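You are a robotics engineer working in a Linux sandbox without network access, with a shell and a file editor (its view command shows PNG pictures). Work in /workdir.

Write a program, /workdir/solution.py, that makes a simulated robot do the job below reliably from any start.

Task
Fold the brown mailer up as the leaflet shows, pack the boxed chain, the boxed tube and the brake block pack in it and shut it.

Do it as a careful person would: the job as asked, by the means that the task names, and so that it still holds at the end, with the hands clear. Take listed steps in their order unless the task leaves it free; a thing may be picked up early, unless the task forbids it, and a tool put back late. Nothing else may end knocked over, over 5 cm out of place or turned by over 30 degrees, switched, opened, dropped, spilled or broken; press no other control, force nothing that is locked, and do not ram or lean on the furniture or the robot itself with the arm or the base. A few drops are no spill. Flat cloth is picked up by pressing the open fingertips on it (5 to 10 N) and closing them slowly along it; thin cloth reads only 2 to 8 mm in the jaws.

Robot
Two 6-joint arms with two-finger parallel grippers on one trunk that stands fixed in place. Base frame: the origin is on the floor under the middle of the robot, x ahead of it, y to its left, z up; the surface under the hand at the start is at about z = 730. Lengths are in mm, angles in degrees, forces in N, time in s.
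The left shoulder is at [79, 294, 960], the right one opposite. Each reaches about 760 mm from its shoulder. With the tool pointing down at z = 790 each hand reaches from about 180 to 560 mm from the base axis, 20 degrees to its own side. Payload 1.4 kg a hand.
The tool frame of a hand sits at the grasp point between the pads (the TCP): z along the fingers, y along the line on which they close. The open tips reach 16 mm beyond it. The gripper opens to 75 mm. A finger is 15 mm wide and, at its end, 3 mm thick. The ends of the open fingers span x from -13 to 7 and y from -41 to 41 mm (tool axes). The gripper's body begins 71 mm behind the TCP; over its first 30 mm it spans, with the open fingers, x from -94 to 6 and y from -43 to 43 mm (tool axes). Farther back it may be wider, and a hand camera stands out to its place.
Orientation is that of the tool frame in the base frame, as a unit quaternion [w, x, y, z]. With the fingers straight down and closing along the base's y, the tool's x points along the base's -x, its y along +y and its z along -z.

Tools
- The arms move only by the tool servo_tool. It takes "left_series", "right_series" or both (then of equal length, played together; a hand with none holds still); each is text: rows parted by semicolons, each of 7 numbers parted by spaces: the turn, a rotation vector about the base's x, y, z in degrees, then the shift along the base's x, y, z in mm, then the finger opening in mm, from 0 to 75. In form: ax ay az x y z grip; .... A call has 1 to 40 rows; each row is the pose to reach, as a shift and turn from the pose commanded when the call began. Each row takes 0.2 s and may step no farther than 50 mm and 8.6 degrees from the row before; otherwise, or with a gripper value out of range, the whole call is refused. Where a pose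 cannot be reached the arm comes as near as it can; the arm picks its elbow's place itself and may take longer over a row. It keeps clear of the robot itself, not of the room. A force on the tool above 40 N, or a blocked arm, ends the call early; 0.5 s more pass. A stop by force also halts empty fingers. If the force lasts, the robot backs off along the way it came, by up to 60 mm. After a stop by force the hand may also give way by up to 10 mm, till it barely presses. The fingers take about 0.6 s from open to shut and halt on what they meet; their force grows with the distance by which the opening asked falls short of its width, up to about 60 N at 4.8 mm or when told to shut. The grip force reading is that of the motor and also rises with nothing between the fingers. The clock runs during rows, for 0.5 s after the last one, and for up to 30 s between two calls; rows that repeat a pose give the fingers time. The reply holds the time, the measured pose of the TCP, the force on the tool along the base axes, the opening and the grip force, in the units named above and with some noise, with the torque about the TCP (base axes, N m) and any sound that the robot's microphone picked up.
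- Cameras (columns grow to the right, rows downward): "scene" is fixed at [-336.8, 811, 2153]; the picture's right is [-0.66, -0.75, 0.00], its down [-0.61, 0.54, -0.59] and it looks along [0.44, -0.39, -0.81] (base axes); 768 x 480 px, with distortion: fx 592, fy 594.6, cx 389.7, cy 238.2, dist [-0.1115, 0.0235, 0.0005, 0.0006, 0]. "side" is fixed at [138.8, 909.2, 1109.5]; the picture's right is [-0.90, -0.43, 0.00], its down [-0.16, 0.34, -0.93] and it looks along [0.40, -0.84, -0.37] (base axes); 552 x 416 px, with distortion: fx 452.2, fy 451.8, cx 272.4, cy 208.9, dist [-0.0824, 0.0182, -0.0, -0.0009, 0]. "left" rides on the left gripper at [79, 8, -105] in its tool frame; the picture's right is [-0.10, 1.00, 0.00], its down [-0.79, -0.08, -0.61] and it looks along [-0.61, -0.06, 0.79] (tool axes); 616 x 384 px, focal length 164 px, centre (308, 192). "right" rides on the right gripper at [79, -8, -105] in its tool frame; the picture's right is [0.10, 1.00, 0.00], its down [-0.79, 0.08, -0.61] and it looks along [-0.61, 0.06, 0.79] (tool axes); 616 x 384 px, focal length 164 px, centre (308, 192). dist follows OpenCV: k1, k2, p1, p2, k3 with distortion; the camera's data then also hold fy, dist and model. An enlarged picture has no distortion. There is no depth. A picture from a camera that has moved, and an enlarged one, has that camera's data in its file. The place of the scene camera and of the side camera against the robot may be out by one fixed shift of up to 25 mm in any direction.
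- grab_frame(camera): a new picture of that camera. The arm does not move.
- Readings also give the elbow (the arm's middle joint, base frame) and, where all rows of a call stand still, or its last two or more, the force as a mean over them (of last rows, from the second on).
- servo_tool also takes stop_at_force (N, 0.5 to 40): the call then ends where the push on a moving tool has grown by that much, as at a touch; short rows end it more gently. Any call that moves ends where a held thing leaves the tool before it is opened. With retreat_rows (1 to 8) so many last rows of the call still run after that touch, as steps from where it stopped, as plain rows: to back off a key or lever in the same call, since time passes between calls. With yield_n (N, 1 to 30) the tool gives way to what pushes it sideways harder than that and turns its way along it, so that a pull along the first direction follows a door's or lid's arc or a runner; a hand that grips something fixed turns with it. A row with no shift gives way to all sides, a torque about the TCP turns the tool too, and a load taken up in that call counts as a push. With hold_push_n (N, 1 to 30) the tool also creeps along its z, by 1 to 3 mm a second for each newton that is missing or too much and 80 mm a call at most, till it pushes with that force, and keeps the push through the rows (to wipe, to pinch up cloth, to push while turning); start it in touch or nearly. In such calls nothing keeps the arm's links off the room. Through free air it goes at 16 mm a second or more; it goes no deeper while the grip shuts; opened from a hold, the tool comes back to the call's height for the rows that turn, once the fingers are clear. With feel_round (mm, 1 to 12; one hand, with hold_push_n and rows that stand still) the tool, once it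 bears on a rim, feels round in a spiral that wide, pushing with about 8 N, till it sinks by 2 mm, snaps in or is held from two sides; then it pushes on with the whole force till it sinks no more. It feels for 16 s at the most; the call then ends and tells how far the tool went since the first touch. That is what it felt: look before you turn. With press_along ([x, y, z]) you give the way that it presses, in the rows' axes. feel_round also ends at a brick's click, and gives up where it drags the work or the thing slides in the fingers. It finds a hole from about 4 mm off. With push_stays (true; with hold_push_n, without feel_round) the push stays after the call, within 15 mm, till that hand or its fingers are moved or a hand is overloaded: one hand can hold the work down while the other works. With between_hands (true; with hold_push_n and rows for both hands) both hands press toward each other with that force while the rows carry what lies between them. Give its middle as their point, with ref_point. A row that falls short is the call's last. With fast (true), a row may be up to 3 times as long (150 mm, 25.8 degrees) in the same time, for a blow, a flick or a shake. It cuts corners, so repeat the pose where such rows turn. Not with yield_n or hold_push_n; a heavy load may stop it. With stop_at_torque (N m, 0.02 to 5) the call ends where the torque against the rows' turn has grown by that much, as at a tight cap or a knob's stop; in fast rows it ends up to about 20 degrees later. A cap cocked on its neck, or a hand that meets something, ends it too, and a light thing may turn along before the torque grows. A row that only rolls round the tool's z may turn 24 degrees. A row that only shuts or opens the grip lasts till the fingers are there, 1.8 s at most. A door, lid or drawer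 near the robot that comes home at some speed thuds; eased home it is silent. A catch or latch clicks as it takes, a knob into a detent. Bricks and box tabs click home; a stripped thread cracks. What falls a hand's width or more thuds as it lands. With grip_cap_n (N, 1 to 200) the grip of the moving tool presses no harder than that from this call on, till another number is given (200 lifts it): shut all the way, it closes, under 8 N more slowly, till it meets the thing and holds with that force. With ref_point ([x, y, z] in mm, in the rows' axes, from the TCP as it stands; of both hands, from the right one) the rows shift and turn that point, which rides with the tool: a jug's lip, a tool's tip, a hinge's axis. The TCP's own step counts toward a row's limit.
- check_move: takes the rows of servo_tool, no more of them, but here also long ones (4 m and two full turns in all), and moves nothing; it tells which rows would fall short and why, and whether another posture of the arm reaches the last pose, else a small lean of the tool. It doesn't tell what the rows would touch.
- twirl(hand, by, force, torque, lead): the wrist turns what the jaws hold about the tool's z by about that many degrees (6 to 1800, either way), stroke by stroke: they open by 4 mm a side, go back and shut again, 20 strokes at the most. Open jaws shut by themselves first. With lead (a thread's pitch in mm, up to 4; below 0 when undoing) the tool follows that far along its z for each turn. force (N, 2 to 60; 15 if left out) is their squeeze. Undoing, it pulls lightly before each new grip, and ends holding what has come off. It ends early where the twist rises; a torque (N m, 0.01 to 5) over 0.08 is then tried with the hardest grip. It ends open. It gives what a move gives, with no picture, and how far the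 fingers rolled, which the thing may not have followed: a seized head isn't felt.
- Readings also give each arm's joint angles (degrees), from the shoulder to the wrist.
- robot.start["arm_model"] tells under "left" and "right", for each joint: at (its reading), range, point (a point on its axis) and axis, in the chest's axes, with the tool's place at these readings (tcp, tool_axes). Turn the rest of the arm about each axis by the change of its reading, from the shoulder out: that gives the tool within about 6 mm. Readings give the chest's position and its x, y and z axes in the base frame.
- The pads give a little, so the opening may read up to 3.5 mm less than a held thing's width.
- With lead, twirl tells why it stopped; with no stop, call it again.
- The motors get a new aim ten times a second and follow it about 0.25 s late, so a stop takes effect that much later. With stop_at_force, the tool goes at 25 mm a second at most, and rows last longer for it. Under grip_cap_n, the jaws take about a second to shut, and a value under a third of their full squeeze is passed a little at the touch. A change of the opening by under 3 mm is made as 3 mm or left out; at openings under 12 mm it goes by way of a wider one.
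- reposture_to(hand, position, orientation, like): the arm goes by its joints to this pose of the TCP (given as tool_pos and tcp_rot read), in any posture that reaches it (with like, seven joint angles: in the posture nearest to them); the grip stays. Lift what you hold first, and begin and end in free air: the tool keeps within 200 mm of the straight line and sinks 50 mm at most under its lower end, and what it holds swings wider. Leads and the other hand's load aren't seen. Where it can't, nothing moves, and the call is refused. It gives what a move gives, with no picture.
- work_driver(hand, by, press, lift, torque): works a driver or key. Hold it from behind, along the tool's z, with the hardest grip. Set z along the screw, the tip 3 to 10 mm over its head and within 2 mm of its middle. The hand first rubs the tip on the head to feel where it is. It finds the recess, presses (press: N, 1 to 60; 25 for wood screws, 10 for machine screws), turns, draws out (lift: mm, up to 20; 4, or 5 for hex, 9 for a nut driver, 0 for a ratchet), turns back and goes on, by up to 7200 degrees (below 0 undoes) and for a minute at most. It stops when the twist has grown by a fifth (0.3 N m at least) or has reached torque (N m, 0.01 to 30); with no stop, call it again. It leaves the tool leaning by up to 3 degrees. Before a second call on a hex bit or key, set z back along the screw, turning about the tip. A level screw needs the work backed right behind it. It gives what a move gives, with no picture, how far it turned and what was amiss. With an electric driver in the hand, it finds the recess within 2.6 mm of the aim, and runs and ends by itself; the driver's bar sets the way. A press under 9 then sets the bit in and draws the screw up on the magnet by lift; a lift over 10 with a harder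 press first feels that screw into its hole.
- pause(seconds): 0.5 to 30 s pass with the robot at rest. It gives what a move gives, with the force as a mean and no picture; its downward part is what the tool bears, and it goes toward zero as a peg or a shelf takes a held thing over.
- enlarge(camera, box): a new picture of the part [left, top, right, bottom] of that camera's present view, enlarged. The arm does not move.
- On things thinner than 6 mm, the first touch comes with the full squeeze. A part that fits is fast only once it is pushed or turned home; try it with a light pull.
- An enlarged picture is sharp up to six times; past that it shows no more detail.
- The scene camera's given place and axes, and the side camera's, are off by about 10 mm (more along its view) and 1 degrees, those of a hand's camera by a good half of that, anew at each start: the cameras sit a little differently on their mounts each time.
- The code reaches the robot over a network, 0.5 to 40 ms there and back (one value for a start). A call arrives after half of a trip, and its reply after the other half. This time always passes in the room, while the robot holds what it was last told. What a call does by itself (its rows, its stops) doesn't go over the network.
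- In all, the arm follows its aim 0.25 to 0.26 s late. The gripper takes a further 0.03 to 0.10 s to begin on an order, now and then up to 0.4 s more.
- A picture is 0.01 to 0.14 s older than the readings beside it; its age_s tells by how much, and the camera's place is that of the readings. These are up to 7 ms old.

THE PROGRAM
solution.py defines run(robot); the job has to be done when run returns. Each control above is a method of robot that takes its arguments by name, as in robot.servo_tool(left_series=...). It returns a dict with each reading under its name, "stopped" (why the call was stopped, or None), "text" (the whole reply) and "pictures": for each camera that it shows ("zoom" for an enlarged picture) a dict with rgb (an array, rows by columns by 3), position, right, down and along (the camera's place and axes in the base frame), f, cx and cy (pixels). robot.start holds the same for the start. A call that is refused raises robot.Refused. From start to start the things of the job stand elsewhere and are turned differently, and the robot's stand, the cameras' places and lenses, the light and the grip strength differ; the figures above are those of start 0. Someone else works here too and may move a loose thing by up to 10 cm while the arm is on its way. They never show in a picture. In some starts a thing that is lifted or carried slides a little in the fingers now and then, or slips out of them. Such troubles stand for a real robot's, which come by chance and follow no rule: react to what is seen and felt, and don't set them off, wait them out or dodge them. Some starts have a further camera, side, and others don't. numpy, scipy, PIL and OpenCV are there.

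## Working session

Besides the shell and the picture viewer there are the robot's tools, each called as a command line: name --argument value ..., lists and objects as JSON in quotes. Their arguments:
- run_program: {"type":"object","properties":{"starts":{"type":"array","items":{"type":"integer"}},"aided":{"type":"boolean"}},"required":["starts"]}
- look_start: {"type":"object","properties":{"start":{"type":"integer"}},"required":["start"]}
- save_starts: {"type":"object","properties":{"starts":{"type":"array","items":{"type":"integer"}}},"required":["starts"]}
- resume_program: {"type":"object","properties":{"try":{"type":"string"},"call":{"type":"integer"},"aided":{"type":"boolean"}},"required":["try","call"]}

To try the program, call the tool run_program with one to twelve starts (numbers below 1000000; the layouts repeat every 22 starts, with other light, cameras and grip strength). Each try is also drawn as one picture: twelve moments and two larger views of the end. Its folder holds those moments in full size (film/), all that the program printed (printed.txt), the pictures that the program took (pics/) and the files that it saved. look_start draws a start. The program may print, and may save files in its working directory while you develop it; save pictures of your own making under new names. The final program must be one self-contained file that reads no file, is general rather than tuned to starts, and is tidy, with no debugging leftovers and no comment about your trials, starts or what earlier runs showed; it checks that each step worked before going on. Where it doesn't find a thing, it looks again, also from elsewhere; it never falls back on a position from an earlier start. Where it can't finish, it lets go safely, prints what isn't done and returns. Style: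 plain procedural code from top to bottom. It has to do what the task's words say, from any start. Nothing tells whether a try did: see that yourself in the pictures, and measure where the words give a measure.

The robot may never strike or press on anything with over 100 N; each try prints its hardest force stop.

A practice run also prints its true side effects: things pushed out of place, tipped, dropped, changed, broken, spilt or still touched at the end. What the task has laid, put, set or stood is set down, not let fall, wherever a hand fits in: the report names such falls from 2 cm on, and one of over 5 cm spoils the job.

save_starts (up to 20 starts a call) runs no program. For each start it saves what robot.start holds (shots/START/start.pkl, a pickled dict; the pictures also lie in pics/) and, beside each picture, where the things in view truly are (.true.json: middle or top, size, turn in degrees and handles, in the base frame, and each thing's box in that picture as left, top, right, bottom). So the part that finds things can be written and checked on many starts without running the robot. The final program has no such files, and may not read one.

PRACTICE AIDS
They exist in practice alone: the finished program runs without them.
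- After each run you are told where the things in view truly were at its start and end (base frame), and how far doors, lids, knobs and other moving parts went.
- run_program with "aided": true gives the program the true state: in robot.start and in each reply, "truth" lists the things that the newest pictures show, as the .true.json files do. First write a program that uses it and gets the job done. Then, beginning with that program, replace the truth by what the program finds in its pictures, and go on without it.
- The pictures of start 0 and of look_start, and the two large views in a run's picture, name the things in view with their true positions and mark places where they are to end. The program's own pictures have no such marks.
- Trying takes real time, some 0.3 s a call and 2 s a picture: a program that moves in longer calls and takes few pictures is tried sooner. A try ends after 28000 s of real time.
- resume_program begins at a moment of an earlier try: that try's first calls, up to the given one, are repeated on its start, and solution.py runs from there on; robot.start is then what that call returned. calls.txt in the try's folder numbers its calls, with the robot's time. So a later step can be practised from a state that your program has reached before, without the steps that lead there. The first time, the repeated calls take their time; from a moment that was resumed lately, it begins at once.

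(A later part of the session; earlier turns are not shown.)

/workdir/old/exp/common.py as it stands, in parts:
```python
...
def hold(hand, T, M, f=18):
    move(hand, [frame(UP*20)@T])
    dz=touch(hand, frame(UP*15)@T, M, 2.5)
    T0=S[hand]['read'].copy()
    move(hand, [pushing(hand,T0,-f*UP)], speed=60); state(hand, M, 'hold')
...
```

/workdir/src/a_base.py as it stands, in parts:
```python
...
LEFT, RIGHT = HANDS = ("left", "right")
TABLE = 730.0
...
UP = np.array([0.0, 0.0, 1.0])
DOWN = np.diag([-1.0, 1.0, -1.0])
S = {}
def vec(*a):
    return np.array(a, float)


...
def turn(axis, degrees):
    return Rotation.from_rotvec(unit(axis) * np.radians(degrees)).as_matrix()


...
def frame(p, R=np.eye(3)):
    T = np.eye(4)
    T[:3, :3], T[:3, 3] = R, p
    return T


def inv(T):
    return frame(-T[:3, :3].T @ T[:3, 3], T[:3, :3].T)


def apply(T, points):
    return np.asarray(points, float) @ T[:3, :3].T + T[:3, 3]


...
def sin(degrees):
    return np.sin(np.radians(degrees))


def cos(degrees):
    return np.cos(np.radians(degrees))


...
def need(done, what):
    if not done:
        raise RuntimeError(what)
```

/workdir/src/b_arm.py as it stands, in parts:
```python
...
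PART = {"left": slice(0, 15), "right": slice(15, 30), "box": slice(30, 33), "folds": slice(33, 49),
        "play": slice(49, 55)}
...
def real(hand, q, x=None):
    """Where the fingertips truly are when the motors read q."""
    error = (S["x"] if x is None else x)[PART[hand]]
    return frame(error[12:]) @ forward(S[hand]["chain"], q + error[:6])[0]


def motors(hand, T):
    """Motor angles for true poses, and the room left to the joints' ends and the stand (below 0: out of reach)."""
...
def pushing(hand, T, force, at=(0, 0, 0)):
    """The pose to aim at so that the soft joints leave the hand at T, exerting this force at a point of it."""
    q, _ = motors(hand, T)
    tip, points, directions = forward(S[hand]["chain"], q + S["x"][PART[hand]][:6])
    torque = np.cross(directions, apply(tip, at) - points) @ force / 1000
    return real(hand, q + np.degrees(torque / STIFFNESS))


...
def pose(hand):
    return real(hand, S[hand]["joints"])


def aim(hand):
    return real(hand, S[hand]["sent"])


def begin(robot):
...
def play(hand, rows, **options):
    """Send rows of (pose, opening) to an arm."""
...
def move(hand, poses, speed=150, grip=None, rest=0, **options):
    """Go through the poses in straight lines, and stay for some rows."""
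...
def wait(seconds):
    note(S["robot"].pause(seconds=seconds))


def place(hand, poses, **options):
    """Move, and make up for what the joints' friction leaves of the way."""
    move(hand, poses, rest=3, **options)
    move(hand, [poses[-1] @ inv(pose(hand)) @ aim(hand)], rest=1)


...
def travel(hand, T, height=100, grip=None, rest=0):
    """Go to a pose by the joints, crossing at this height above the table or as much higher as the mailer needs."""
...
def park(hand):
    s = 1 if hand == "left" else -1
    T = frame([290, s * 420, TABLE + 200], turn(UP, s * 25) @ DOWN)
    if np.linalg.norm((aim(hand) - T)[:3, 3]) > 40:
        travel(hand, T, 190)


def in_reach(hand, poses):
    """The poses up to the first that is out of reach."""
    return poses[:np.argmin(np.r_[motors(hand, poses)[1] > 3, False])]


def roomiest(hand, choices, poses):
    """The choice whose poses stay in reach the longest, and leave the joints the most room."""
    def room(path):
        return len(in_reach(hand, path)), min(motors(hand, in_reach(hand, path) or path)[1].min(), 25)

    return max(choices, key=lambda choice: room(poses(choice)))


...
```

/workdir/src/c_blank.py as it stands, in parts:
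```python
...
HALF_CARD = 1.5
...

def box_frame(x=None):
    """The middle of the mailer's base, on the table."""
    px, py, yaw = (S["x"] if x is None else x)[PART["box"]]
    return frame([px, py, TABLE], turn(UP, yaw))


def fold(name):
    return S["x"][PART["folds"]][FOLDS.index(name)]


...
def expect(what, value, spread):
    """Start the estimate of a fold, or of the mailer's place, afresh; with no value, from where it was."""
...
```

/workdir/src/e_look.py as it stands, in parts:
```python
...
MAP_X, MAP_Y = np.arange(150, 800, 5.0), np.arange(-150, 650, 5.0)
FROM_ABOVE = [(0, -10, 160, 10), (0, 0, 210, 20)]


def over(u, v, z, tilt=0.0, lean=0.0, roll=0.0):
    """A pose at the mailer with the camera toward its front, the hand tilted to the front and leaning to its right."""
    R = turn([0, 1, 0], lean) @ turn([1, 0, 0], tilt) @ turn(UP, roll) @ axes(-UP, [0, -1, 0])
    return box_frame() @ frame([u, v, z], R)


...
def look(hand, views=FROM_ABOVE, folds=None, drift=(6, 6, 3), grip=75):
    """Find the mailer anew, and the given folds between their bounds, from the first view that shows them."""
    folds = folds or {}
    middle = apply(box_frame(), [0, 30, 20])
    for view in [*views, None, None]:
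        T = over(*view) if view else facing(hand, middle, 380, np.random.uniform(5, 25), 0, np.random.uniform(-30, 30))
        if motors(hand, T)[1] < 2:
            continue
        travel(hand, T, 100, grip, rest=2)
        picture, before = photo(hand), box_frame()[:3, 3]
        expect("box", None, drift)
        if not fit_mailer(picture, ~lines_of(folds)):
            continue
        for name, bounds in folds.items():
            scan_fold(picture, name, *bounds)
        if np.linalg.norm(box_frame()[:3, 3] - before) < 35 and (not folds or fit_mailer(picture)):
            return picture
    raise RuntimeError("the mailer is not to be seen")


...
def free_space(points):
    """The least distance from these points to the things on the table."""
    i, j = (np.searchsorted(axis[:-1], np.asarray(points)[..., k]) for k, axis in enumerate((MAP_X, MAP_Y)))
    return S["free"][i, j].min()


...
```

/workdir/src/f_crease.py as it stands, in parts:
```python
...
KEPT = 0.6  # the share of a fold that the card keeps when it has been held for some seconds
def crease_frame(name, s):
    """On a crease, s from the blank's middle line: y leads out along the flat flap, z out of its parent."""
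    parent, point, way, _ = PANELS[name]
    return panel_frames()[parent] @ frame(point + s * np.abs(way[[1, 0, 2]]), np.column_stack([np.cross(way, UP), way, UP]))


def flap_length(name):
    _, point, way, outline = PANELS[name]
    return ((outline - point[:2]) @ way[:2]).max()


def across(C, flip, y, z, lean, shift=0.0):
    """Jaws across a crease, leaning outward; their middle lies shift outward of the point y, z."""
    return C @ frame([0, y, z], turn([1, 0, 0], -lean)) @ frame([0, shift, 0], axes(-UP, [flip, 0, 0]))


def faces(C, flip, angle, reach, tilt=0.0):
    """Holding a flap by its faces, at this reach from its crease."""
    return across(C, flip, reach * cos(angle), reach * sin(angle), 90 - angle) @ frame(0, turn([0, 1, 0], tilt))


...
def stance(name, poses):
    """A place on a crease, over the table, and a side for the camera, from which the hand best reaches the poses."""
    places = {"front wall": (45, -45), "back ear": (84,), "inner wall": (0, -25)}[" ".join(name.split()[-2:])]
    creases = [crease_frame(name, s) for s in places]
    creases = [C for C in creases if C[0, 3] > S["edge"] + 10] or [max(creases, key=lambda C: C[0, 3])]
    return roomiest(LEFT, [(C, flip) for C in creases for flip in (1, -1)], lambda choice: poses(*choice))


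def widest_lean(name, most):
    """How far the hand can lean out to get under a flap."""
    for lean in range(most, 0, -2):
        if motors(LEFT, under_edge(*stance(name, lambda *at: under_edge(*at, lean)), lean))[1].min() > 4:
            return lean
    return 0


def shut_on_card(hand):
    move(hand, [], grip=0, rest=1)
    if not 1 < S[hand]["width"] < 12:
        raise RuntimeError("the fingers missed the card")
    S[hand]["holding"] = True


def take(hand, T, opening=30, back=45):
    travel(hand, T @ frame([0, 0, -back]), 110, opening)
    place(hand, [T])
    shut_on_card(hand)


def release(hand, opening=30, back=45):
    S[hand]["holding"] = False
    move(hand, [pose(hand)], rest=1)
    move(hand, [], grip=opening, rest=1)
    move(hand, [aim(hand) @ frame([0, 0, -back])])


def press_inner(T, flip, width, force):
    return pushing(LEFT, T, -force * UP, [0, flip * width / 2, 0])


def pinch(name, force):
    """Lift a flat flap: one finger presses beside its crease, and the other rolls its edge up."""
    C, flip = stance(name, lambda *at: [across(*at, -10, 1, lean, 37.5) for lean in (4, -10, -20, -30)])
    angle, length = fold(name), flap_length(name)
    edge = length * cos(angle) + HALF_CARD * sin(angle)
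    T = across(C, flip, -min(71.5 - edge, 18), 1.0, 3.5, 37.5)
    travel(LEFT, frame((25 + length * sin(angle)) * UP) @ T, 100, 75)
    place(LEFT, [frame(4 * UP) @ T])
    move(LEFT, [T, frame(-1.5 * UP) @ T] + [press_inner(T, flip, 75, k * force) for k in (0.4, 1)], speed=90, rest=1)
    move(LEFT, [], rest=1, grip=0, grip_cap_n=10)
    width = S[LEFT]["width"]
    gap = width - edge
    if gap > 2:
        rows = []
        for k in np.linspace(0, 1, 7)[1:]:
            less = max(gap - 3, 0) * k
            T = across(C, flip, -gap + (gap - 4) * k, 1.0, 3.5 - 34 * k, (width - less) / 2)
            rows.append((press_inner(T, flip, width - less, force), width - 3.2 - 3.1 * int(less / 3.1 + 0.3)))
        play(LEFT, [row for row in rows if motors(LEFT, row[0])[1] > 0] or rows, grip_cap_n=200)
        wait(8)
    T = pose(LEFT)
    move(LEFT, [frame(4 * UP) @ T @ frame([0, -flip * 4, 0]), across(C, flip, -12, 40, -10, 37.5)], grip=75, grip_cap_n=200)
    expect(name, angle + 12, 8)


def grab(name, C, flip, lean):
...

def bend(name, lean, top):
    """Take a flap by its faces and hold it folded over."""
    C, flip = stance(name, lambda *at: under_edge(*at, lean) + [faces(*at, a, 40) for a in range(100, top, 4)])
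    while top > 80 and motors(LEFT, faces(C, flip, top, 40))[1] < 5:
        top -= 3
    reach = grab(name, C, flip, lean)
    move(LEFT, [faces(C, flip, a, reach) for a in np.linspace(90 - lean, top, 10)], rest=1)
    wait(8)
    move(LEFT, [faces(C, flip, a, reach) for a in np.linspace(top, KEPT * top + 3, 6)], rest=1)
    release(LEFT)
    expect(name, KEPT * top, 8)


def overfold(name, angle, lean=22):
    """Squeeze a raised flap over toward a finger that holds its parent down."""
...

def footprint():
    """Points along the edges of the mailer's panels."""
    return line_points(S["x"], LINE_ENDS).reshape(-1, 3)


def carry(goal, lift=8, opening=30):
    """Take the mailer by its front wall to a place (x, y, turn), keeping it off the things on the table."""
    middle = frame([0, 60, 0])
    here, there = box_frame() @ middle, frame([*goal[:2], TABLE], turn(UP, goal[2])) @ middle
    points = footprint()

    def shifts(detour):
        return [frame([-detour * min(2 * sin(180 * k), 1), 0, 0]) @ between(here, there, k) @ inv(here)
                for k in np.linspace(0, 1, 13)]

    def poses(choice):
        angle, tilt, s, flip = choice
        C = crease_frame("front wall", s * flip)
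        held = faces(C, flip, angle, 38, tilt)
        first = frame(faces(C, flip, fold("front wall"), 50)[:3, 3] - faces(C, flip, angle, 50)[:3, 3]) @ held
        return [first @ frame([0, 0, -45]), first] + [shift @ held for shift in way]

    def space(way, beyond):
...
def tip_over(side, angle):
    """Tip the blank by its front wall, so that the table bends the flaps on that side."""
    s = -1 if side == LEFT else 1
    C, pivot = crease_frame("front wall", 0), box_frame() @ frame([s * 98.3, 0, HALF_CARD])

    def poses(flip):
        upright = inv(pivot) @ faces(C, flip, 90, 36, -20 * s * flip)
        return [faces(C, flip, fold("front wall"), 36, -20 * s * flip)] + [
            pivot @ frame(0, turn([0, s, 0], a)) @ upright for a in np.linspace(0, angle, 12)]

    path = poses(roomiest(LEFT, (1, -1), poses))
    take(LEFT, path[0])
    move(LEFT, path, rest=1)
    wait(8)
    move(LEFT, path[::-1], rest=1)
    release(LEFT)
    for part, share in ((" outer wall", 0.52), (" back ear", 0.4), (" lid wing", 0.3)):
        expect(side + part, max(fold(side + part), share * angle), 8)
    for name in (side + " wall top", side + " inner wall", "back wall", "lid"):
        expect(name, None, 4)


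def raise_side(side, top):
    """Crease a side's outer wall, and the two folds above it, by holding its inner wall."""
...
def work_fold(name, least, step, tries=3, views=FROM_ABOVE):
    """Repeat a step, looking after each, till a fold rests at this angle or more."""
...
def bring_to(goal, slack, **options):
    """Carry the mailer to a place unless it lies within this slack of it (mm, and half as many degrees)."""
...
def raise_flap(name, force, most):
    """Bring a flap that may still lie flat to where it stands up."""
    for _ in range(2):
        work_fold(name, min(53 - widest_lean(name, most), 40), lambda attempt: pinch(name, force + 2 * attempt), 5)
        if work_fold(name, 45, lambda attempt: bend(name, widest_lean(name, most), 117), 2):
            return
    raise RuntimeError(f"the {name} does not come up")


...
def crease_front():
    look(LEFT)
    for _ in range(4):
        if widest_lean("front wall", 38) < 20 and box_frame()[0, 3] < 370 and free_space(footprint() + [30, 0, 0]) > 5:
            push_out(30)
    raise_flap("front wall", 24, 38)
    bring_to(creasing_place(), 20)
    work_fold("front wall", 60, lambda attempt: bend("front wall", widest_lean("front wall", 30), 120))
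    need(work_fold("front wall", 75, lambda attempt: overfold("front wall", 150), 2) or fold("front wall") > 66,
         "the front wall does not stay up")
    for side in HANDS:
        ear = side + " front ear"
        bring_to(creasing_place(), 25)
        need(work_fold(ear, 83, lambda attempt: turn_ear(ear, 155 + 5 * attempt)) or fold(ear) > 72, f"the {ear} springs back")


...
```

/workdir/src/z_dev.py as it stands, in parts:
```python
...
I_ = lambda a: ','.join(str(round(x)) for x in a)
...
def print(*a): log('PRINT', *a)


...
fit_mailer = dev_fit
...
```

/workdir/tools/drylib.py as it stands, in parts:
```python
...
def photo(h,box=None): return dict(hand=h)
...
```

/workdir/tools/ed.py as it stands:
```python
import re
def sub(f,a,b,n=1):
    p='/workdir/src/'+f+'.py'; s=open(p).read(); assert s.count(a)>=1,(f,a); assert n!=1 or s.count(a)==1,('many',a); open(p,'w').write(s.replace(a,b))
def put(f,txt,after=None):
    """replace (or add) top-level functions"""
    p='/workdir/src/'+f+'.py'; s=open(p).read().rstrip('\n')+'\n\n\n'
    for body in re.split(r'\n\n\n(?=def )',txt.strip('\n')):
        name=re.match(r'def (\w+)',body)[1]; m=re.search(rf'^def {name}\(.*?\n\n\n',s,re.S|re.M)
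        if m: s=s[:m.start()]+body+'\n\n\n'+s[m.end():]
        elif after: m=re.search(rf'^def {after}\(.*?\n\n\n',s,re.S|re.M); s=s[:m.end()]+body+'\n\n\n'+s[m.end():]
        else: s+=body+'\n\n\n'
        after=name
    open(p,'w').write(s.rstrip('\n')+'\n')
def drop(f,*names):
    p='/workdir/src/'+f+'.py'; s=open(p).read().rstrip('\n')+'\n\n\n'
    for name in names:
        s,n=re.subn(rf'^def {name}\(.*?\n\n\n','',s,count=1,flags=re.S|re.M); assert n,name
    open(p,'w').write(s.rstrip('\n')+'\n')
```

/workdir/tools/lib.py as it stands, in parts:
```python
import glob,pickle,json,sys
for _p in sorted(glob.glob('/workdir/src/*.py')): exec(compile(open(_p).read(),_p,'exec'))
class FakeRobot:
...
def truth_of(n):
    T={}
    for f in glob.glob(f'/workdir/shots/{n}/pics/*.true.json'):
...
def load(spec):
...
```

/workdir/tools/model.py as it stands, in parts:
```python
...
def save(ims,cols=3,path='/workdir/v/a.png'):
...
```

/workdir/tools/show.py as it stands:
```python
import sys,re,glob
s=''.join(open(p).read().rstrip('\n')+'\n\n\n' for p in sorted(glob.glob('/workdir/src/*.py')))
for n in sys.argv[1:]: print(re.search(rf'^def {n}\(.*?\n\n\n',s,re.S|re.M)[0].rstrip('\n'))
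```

View /workdir/v/a.png

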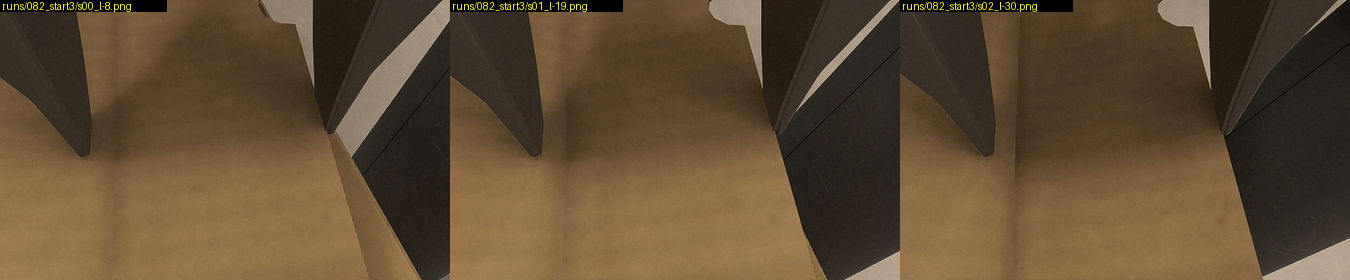

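```bash
cd /workdir
python3 - <<'E'
exec(open('/workdir/tools/ed.py').read())
put('f_crease','''
def pinch(name, force):
    """Lift a flat flap: one finger presses beside its crease, and the other rolls its edge up."""
    C, flip = stance(name, lambda *at: [across(*at, -10, 1, lean, 37.5) for lean in (4, -10, -20, -30, -40)])
    angle, length = fold(name), flap_length(name)
    inside = min(71.5 - length * cos(angle) - HALF_CARD * sin(angle), 14)

    def pressed(lean):
        width = S[LEFT]["width"]
        return press_inner(across(C, flip, -inside, 1, lean, width / 2), flip, width, force)

    T = across(C, flip, -inside, 1, 3.5, 37.5)
    travel(LEFT, frame((25 + length * sin(angle)) * UP) @ T, 100, 75)
    place(LEFT, [frame(5 * UP) @ T])
    move(LEFT, [T, frame(-6 * UP) @ T], speed=40, rest=1)
    move(LEFT, [pressed(3.5)], speed=90, rest=1)
    move(LEFT, [], rest=1, grip=0, grip_cap_n=10)
    if S[LEFT]["width"] > length * cos(angle) + 1.5:
        for leans in np.linspace(0, -33, 9).reshape(3, 3):
            move(LEFT, in_reach(LEFT, [aim(LEFT)] + [pressed(lean) for lean in leans]), grip_cap_n=max(force / 2, 10))
        wait(6)
    T = pose(LEFT)
    move(LEFT, [frame(4 * UP) @ T @ frame([0, -flip * 4, 0]), across(C, flip, -12, 40, -10, 37.5)], grip=75, grip_cap_n=200)
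    expect(name, KEPT * (angle + 32), 8)
''')
put('f_crease','''
def by_front_wall(angle, tilt, s, flip):
    """The way to the front wall, and the hold on it that sets it at this angle."""
    C = crease_frame("front wall", s)
    held = faces(C, flip, angle, 38, tilt)
    first = frame(faces(C, flip, fold("front wall"), 50)[:3, 3] - faces(C, flip, angle, 50)[:3, 3]) @ held
    return [first @ frame([0, 0, -45]), first, held]
''','footprint')
sub('f_crease','''        angle, tilt, s, flip = choice
        C = crease_frame("front wall", s * flip)
        held = faces(C, flip, angle, 38, tilt)
        first = frame(faces(C, flip, fold("front wall"), 50)[:3, 3] - faces(C, flip, angle, 50)[:3, 3]) @ held
        return [first @ frame([0, 0, -45]), first] + [shift @ held for shift in way]
''','''        *approach, held = by_front_wall(*choice)
        return approach + [shift @ held for shift in way]
''')
sub('f_crease','''    C, pivot = crease_frame("front wall", 0), box_frame() @ frame([s * 98.3, 0, HALF_CARD])
''','''    pivot = box_frame() @ frame([s * 98.3, 0, HALF_CARD])
''')
sub('f_crease','''        upright = inv(pivot) @ faces(C, flip, 90, 36, -20 * s * flip)
        return [faces(C, flip, fold("front wall"), 36, -20 * s * flip)] + [
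            pivot @ frame(0, turn([0, s, 0], a)) @ upright for a in np.linspace(0, angle, 12)]
''','''        *approach, held = by_front_wall(88, -20 * s * flip, 0, flip)
        return approach + [pivot @ frame(0, turn([0, s, 0], a)) @ inv(pivot) @ held for a in np.linspace(0, angle, 12)]
''')
sub('f_crease','''    path = poses(roomiest(LEFT, (1, -1), poses))
    take(LEFT, path[0])
    move(LEFT, path, rest=1)
''','''    _, first, *path = poses(roomiest(LEFT, (1, -1), poses))
    path = in_reach(LEFT, [first] + path)
    take(LEFT, first)
    move(LEFT, path, rest=1)
''')
sub('f_crease','''    work_fold("front wall", 60, lambda attempt: bend("front wall", widest_lean("front wall", 30), 120))
    need(work_fold("front wall", 75, lambda attempt: overfold("front wall", 150), 2) or fold("front wall") > 66,
         "the front wall does not stay up")
''','''    need(work_fold("front wall", 74, lambda attempt: bend("front wall", 18, 132, 14), 2) or fold("front wall") > 66,
         "the front wall does not stay up")
''')
sub('f_crease','def bend(name, lean, top):','def bend(name, lean, top, seconds=8):')
sub('f_crease','''np.linspace(90 - lean, top, 10)], rest=1)
    wait(8)''','''np.linspace(90 - lean, top, 10)], rest=1)
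    wait(seconds)''')
sub('f_crease','''    for side in HANDS:
        work_fold(side + " outer wall", 41, lambda attempt: raise_side(side, 80), 2)
''','')
sub('f_crease','''        work_fold(name, min(53 - widest_lean(name, most), 40)''','''        work_fold(name, min(51 - widest_lean(name, most), 36)''')
E
python3 tools/show.py raise_side > old/raise_side.py; python3 - <<'E'
exec(open('/workdir/tools/ed.py').read())
drop('f_crease','raise_side')
E
grep -h "by_back_ear\|look\|fit" runs/061_start0/log.txt | head -5; cat runs/061_start0/log.txt | cut -c1-150 | head -30
```

```text
[318 712s] both l @-94,4,14 z0,24 F-2,-2,0 w2.7 g13 M415,154,732,-61,t0 BW=82 LBE=89 LFE=90 LIW=7 LOW=38 RBE=89 RFE=86 RIW=5 ROW=47
[321 715s] rel r @96,-13,84 z0,35 F-2,8,-2 w20.0 g0 M416,154,732,-61,t0 FW=77 LFE=89 RBE=90
[321 715s]  l @-94,4,14 z0,24 F-2,0,0 w2.7 g13
[324 717s] press5 l @-96,4,10 z0,24 F0,-2,11 w2.9 g13 M416,154,731,-61,t0
[326 718s] press10 l @-96,3,5 z0,23 F-1,-4,19 w2.7 g13 LBE=90 LFE=90
[328 720s] press16 l @-97,0,2 z0,23 F-1,-2,28 w2.9 g13 LBE=91 LFE=91
[330 722s] see r True 53/79 [413.3 152.  -60.9] play [-0.6  0.  -0.7] {'front wall': 85, 'back wall': 90, 'lid': -8, 'left front ear': 89, 'left back 
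[330 722s] MARK held call 330 real 48 M416,154,731,-61,t0 BW=90 FW=85 LBE=91 LFE=91 LIW=7 LOW=38 RFE=86 RIW=5
[333 728s] up r @107,-22,98 z1,28 F3,-5,3 w42.2 g0 RFE=90 RIW=12 ROW=90 RWT=10
[334 729s] roll[54. 19.] r @95,-22,80 z1,28 F5,-9,4 w64.1 g0 RIW=17 RWT=49
[335 731s] roll[73. 17.] r @89,-21,69 z1,28 F2,0,5 w64.1 g0 RWT=67
[336 732s] roll[90. 17.] r @81,-21,55 z0,28 F2,0,5 w57.9 g0 FW=85 RIW=16 RWT=86
[337 734s] roll[90. 40.] r @78,-19,39 z0,29 F1,0,6 w46.1 g0 RIW=26 RWT=96
[338 736s] roll[90. 60.] r @83,-17,25 z0,29 F2,-7,5 w34.8 g1 RIW=48
[339 738s] roll[90. 72.] r @87,-17,18 z0,29 F1,-4,5 w25.0 g2 RIW=64
[340 740s] roll[90. 82.] r @89,-18,17 z-1,29 F0,3,14 w19.1 g12 RIW=86 RWT=80
[341 742s] STOPPED stopped in row 5 (right hand): the held thing left the tool; the commanded pose is now the measured one
[342 742s] NOTE heard click, click
[342 742s] roll[90. 88.] r @94,-21,7 z0,28 F3,-7,2 w12.2 g0 RIW=99
[342 742s] MARK rolledright call 342 real 101 M416,154,731,-61,t0 FW=85 LBE=91 LFE=91 LIW=7 LOW=38 RBE=90 RFE=90 RIW=99 ROW=90 RWT=80
[343 744s] squeezed r @94,-21,7 z0,28 F4,-10,2 w8.6 g39 RIW=100 RWT=81
[344 745s] open r @94,-20,7 z0,28 F2,-9,2 w39.6 g0 M416,154,732,-61,t0 RIW=98
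[346 745s] real time 108.71546959877014
```

```bash
cd /workdir && cat > src/g_walls.py <<'E'
# ---------------------------------------------------------------- putting the walls together with both hands
# A side rolls over the ears through these stages: the folds of its outer wall, top and inner wall,
# the inner finger's distance from the last crease, and the outer finger's from the mailer's middle.
ROLL = np.array([(90, 18, 17, 32, 135), (90, 54, 19, 36, 123), (90, 73, 17, 40, 116), (90, 90, 17, 44, 108),
                 (90, 90, 40, 47, 101), (90, 90, 60, 50, 100.5), (90, 90, 72, 52, 100.5), (90, 90, 82, 54, 100.5),
                 (90, 90, 88, 57, 100.5)])
SIGN = {LEFT: -1, RIGHT: 1}


def by_back_ear(side, wall, height, reach, tilt):
    """Holding a back ear by its faces, with the back wall at this angle."""
    v, z = vec(59, HALF_CARD) + height * vec(cos(wall), sin(wall)) + reach * vec(-sin(wall), cos(wall))
    return over(SIGN[side] * 95, v, z, tilt + wall)


def work_place():
    """Where both hands reach the mailer: its front toward the right arm, clear of other things and the table's edge."""
    points = apply(inv(box_frame()), footprint())

    def spot(angle):
        return vec(60 + 565 * cos(angle), -300 + 565 * sin(angle), angle - 112)

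    def margin(angle):
        B = on_table(*spot(angle))
        return min(free_space(apply(B, points[points[:, 2] < 50])), apply(B, [-95, 0, 0])[0] - S["edge"], 30)

    return spot(max(range(47, 61), key=lambda angle: margin(angle) - abs(angle - 52)))


def stand_walls():
    """Raise the back wall, and hold it and the front wall upright with the left hand on their ears."""
    path = [by_back_ear(LEFT, a, 38, 35, -17) for a in np.linspace(max(fold("back wall"), 0), 74, 17)]
    take(LEFT, path[0], 24, 32)
    move(LEFT, path, speed=80, rest=2)
    expect("back wall", 74, 6)
    expect("lid", 0, 4)
    glance(RIGHT, by_back_ear(RIGHT, 74, 34, 43, -43) @ frame([0, 0, -70]), 30)
    place(RIGHT, [by_back_ear(RIGHT, fold("back wall"), 34, 43, -43)])
    shut_on_card(RIGHT)
    release(LEFT, 24, 70)
    move(RIGHT, [pushing(RIGHT, by_back_ear(RIGHT, 82, 34, 43, -43), -f * UP) for f in (0, 8)], speed=60, rest=2)
    expect("back wall", 84, 4)
    both = over(-95, 3, 15, 29)
    glance(LEFT, both @ frame([0, 0, -90]), 24)
    place(LEFT, [both], grip=20)
    move(LEFT, [], grip=1.6, rest=3)
    release(RIGHT, 20, 60)
    for force, sink in ((5, 5), (10, 10), (14, 12)):
        move(LEFT, [pushing(LEFT, frame(-sink * UP) @ both, -force * UP)], speed=40, rest=3)
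    for name, angle in (("back wall", 90), ("front wall", 86), ("lid", -2)):
        expect(name, angle, 4)


def rolling(side, tilt, outer, top, inner, reach, outside):
    """One fingertip on the inner wall of a side that is folded so, and the other finger outside the mailer."""
    way = outer + top + inner
    point = vec(98.3, HALF_CARD)
    for length, a in ((61, outer), (6.7, outer + top), (59, way), (HALF_CARD, way - 90), (reach - 59, max(way, 103))):
        point += length * vec(cos(a), sin(a))
    u = point[0] + np.interp(way, [125, 160], [3, 0])
    width = np.clip(outside - u, 0, 66)
    return over(SIGN[side] * (u + width / 2), -22, point[1], tilt), width


def roll_side(side, tilt):
    """Raise a side, wrap it over the ears and work its tabs into their slots."""
    s, clicks = SIGN[side], S["clicks"]
    glance(side, over(s * 80, -30, 125, tilt), 40)
    flat = [fold(side + part) for part in (" outer wall", " wall top", " inner wall")] + [40, 125]
    stages = np.vstack([np.linspace(flat, ROLL[0], 16)] + [np.linspace(a, b, 6)[1:] for a, b in zip(ROLL, ROLL[1:])])
    rows = [rolling(side, tilt, *stage) for stage in stages]
    outside = frame(12 * s * box_frame()[:3, 0]) @ rows[0][0]
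    move(side, [frame(55 * UP) @ outside, outside], grip=0, rest=1)
    play(side, rows[:16] + rows[15:16])
    play(side, rows[16:36])
    play(side, rows[36:] + rows[-1:])
    move(side, [], grip=7, rest=1)
    for opening, v in ((9, -10), (7, -10), (9, -25), (8, 5)):
        move(side, [], grip=26, rest=1)
        if S["clicks"] >= clicks + 2:
            break
        place(side, [over(s * 95, v, 32, tilt)])
        move(side, [], grip=opening, rest=2)
        move(side, [over(s * 95, v, 14, tilt)], speed=20, rest=2)
    for part, angle in ((" outer wall", 90), (" wall top", 81), (" inner wall", 98)):
        expect(side + part, angle, 1)
    for part in (" front ear", " back ear"):
        expect(side + part, 90, 0)


def to_work_place():
    bring_to(work_place(), 14)
    park(LEFT)
    loosen(RIGHT)
    for view in ((60, -40, 150, 30), (0, -50, 130, 35)):
        look(RIGHT, [view], drift=(0.5, 0.5, 0.2))
    park(RIGHT)
    look(LEFT, drift=(0.5, 0.5, 0.2))


def join_walls():
    roll_side(RIGHT, 28)
    wall = over(95, 2, 9, 26)
    place(RIGHT, [wall], grip=26)
    move(RIGHT, [], grip=5, rest=1)
    move(RIGHT, [pushing(RIGHT, wall, -12 * UP)], rest=2)
    release(LEFT, 14, 70)
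    roll_side(LEFT, 22)
    release(LEFT, 30, 80)
    release(RIGHT, 30, 80)
    park(RIGHT)
    for name, angle in (("back wall", 89), ("front wall", 87), ("lid", 0)):
        expect(name, angle, 3)
    look(LEFT, FROM_FRONT)
E
python3 - <<'E'
exec(open('/workdir/tools/ed.py').read())
put('c_blank','''
def on_table(x, y, yaw):
    return frame([x, y, TABLE], turn(UP, yaw))


def box_frame(x=None):
    """The middle of the mailer's base."""
    return on_table(*(S["x"] if x is None else x)[PART["box"]])
''')
s=open('src/c_blank.py').read(); d='def on_table(x, y, yaw):\n    return frame([x, y, TABLE], turn(UP, yaw))\n'
s=s.replace('\n\n'+d,'').replace('def box_frame',d+'\n\ndef box_frame'); open('src/c_blank.py','w').write(s)
sub('f_crease','frame([*goal[:2], TABLE], turn(UP, goal[2]))','on_table(*goal)')
sub('e_look','(0, 0, 210, 20)]\n','(0, 0, 210, 20)]\nFROM_FRONT = [(0, -70, 130, 35), (-30, -50, 170, 25)]\n')
sub('e_look','''        expect("box", None, drift)
''','''        loosen("box", drift)
''')
put('c_blank','''
def loosen(what, spread):
    """Allow for a change in the last three estimates of this part: the mailer's place, or that of an arm's foot."""
    where = np.arange(55)[PART[what]][-3:]
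    S["doubt"][where, where] += np.square(spread)
''','expect')
sub('g_walls','loosen(RIGHT)','loosen(RIGHT, (4, 4, 1))')
put('e_look','''
def glance(hand, T, grip):
    """Touch up the estimates from one view, on the way to the next hold."""
    if np.linalg.norm((aim(hand) - T)[:3, 3]) > 130:
        travel(hand, T, 150, grip, rest=2)
    else:
        move(hand, [T], grip=grip, rest=2)
    loosen("box", (4, 4, 2))
    fit_mailer(photo(hand), True, 36, 10)
''','look')
E
python3 - <<'E'
import json,glob
from PIL import Image
ims=[]
for n in (0,1,2,3,5,7,8,11,14,17,18,19):
    f=glob.glob(f'/workdir/shots/{n}/pics/*right.png')[0]; T=json.load(open(f.replace('.png','.true.json')))['things']
    b=[v for t in T if t['name'].startswith(('boxed','brake')) for k,v in t.items() if 'box' in k]
    if not b: continue
    cx=sum(a[0]+a[2] for a in b)/2/len(b); cy=sum(a[1]+a[3] for a in b)/2/len(b)
    ims.append(Image.open(f).crop((int(cx-80),int(cy-55),int(cx+80),int(cy+55))).resize((320,220),Image.BICUBIC))
M=Image.new('RGB',(1280,660))
for i,m in enumerate(ims): M.paste(m,(i%4*320,i//4*220))
M.save('/workdir/v/a.png')
E
ls runs/064_start0/*.png
```

```text
runs/064_start0/film.png
runs/064_start0/s00_held.png
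runs/064_start0/s01_held.png
runs/064_start0/s02_held.png
runs/064_start0/s03_packed.png
```

View /workdir/v/a.png

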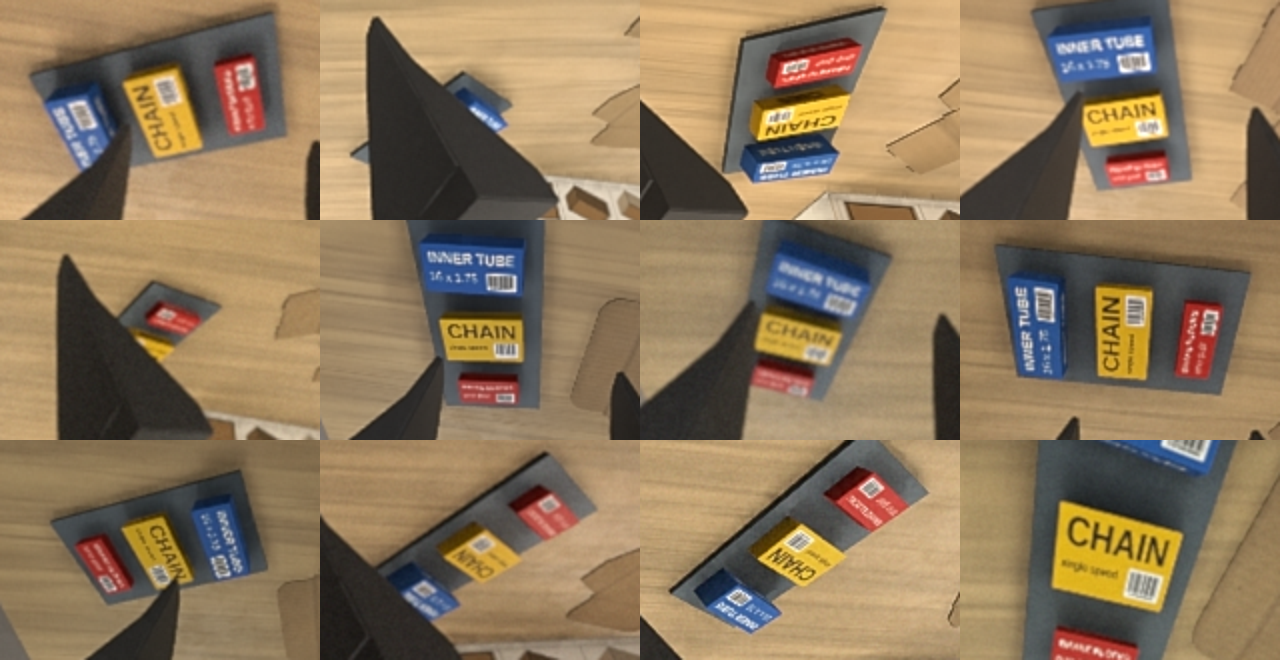

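```bash
cd /workdir && cat > /tmp/t4.py <<'E'
exec(open('/workdir/tools/lib.py').read())
for n in range(20):
    begin(FakeRobot(n)); T=truth_of(n); out=[]
    for k in ('boxed chain','boxed tube','brake block pack'):
        t=T[k]; I=frame([*t['centre'][:2],739+(15 if 'tube' in k else 6)],turn(UP,t['yaw']))
        ch=sorted(product((0,180),(28,22,34,16,40),range(-45,46,3),(0,-12,12)),key=lambda c:abs(c[2])+.3*abs(c[1]-28)+.2*abs(c[3]))
        G=np.array([I@frame([a,0,0],turn(UP,e)@turn([1,0,0],l)@turn([0,1,0],-ti)@DOWN) for e,ti,l,a in ch])
        ok=np.minimum(motors(R,G)[1],motors(R,frame(40*UP)@G)[1])>4
        r=np.hypot(t['centre'][0]-60,t['centre'][1]+300)
        out.append(f"r{r:.0f}:{I_(ch[ok.argmax()][1:]) if ok.any() else '-'}")
    print(n,*out)
E
python3 /tmp/t4.py; cat runs/064_start0/log.txt | cut -c1-110 | head -9
```

```text
0 r412:28,0,0 r428:28,0,0 r410:28,0,0
1 r613:40,0,0 r562:28,0,0 r667:40,-18,-12
2 r498:28,0,0 r581:28,-15,0 r423:28,0,0
3 r387:28,0,0 r314:28,0,0 r458:28,0,0
4 r485:28,0,0 r558:28,3,0 r420:28,0,0
5 r563:34,0,0 r635:34,-18,0 r498:28,0,0
6 r292:28,0,0 r242:28,0,0 r349:28,0,0
7 r373:28,0,0 r292:28,0,0 r449:28,0,0
8 r444:28,0,0 r369:28,0,0 r514:28,0,0
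9 r538:28,0,0 r474:28,0,0 r599:40,-3,0
10 r493:28,0,0 r411:28,0,0 r568:28,12,0
11 r297:28,0,0 r316:28,0,0 r299:28,0,0
12 r437:28,0,0 r514:28,0,0 r369:28,0,0
13 r522:28,-3,0 r439:28,0,0 r597:28,-18,0
14 r352:28,0,0 r340:28,0,0 r378:28,0,0
15 r319:28,0,0 r374:28,0,0 r279:28,0,0
16 r418:28,0,0 r472:28,0,0 r377:28,0,0
17 r544:28,0,0 r596:34,0,0 r502:28,0,0
18 r457:28,0,0 r512:28,0,0 r412:28,0,0
19 r283:28,0,0 r218:22,0,0 r350:28,0,0
[390 811s] at r @309,-131,14 z3,28 F-2,-2,2 w70.5 g0 M417,154,731,-61,t0 LBE=90 LFE=90 LIW=99 LLW=3 LOW=90 LWT
[391 813s] shut r @309,-131,14 z3,28 F0,0,1 w51.5 g12
[392 815s] lifted r @308,-137,47 z3,26 F-1,1,-5 w51.5 g12
[396 822s] low r @-36,-1,13 z0,27 F6,-12,1 w51.5 g12 BW=89 FW=89
[397 823s] down r @-36,-1,11 z0,28 F-5,8,6 w51.5 g12
[398 824s] open r @-33,2,5 z0,28 F-8,12,-2 w58.6 g0
[399 825s] {'name': 'boxed chain', 'centre': [395.0, 183.0, 743.0], 'size': [88.0, 52.0, 20.0], 'yaw': -150.0,
[402 831s] at r @391,-141,22 z4,28 F1,4,-2 w61.5 g0 M418,154,731,-61,t0
[403 833s] shut r @389,-142,22 z4,27 F3,6,0 w43.2 g14
```

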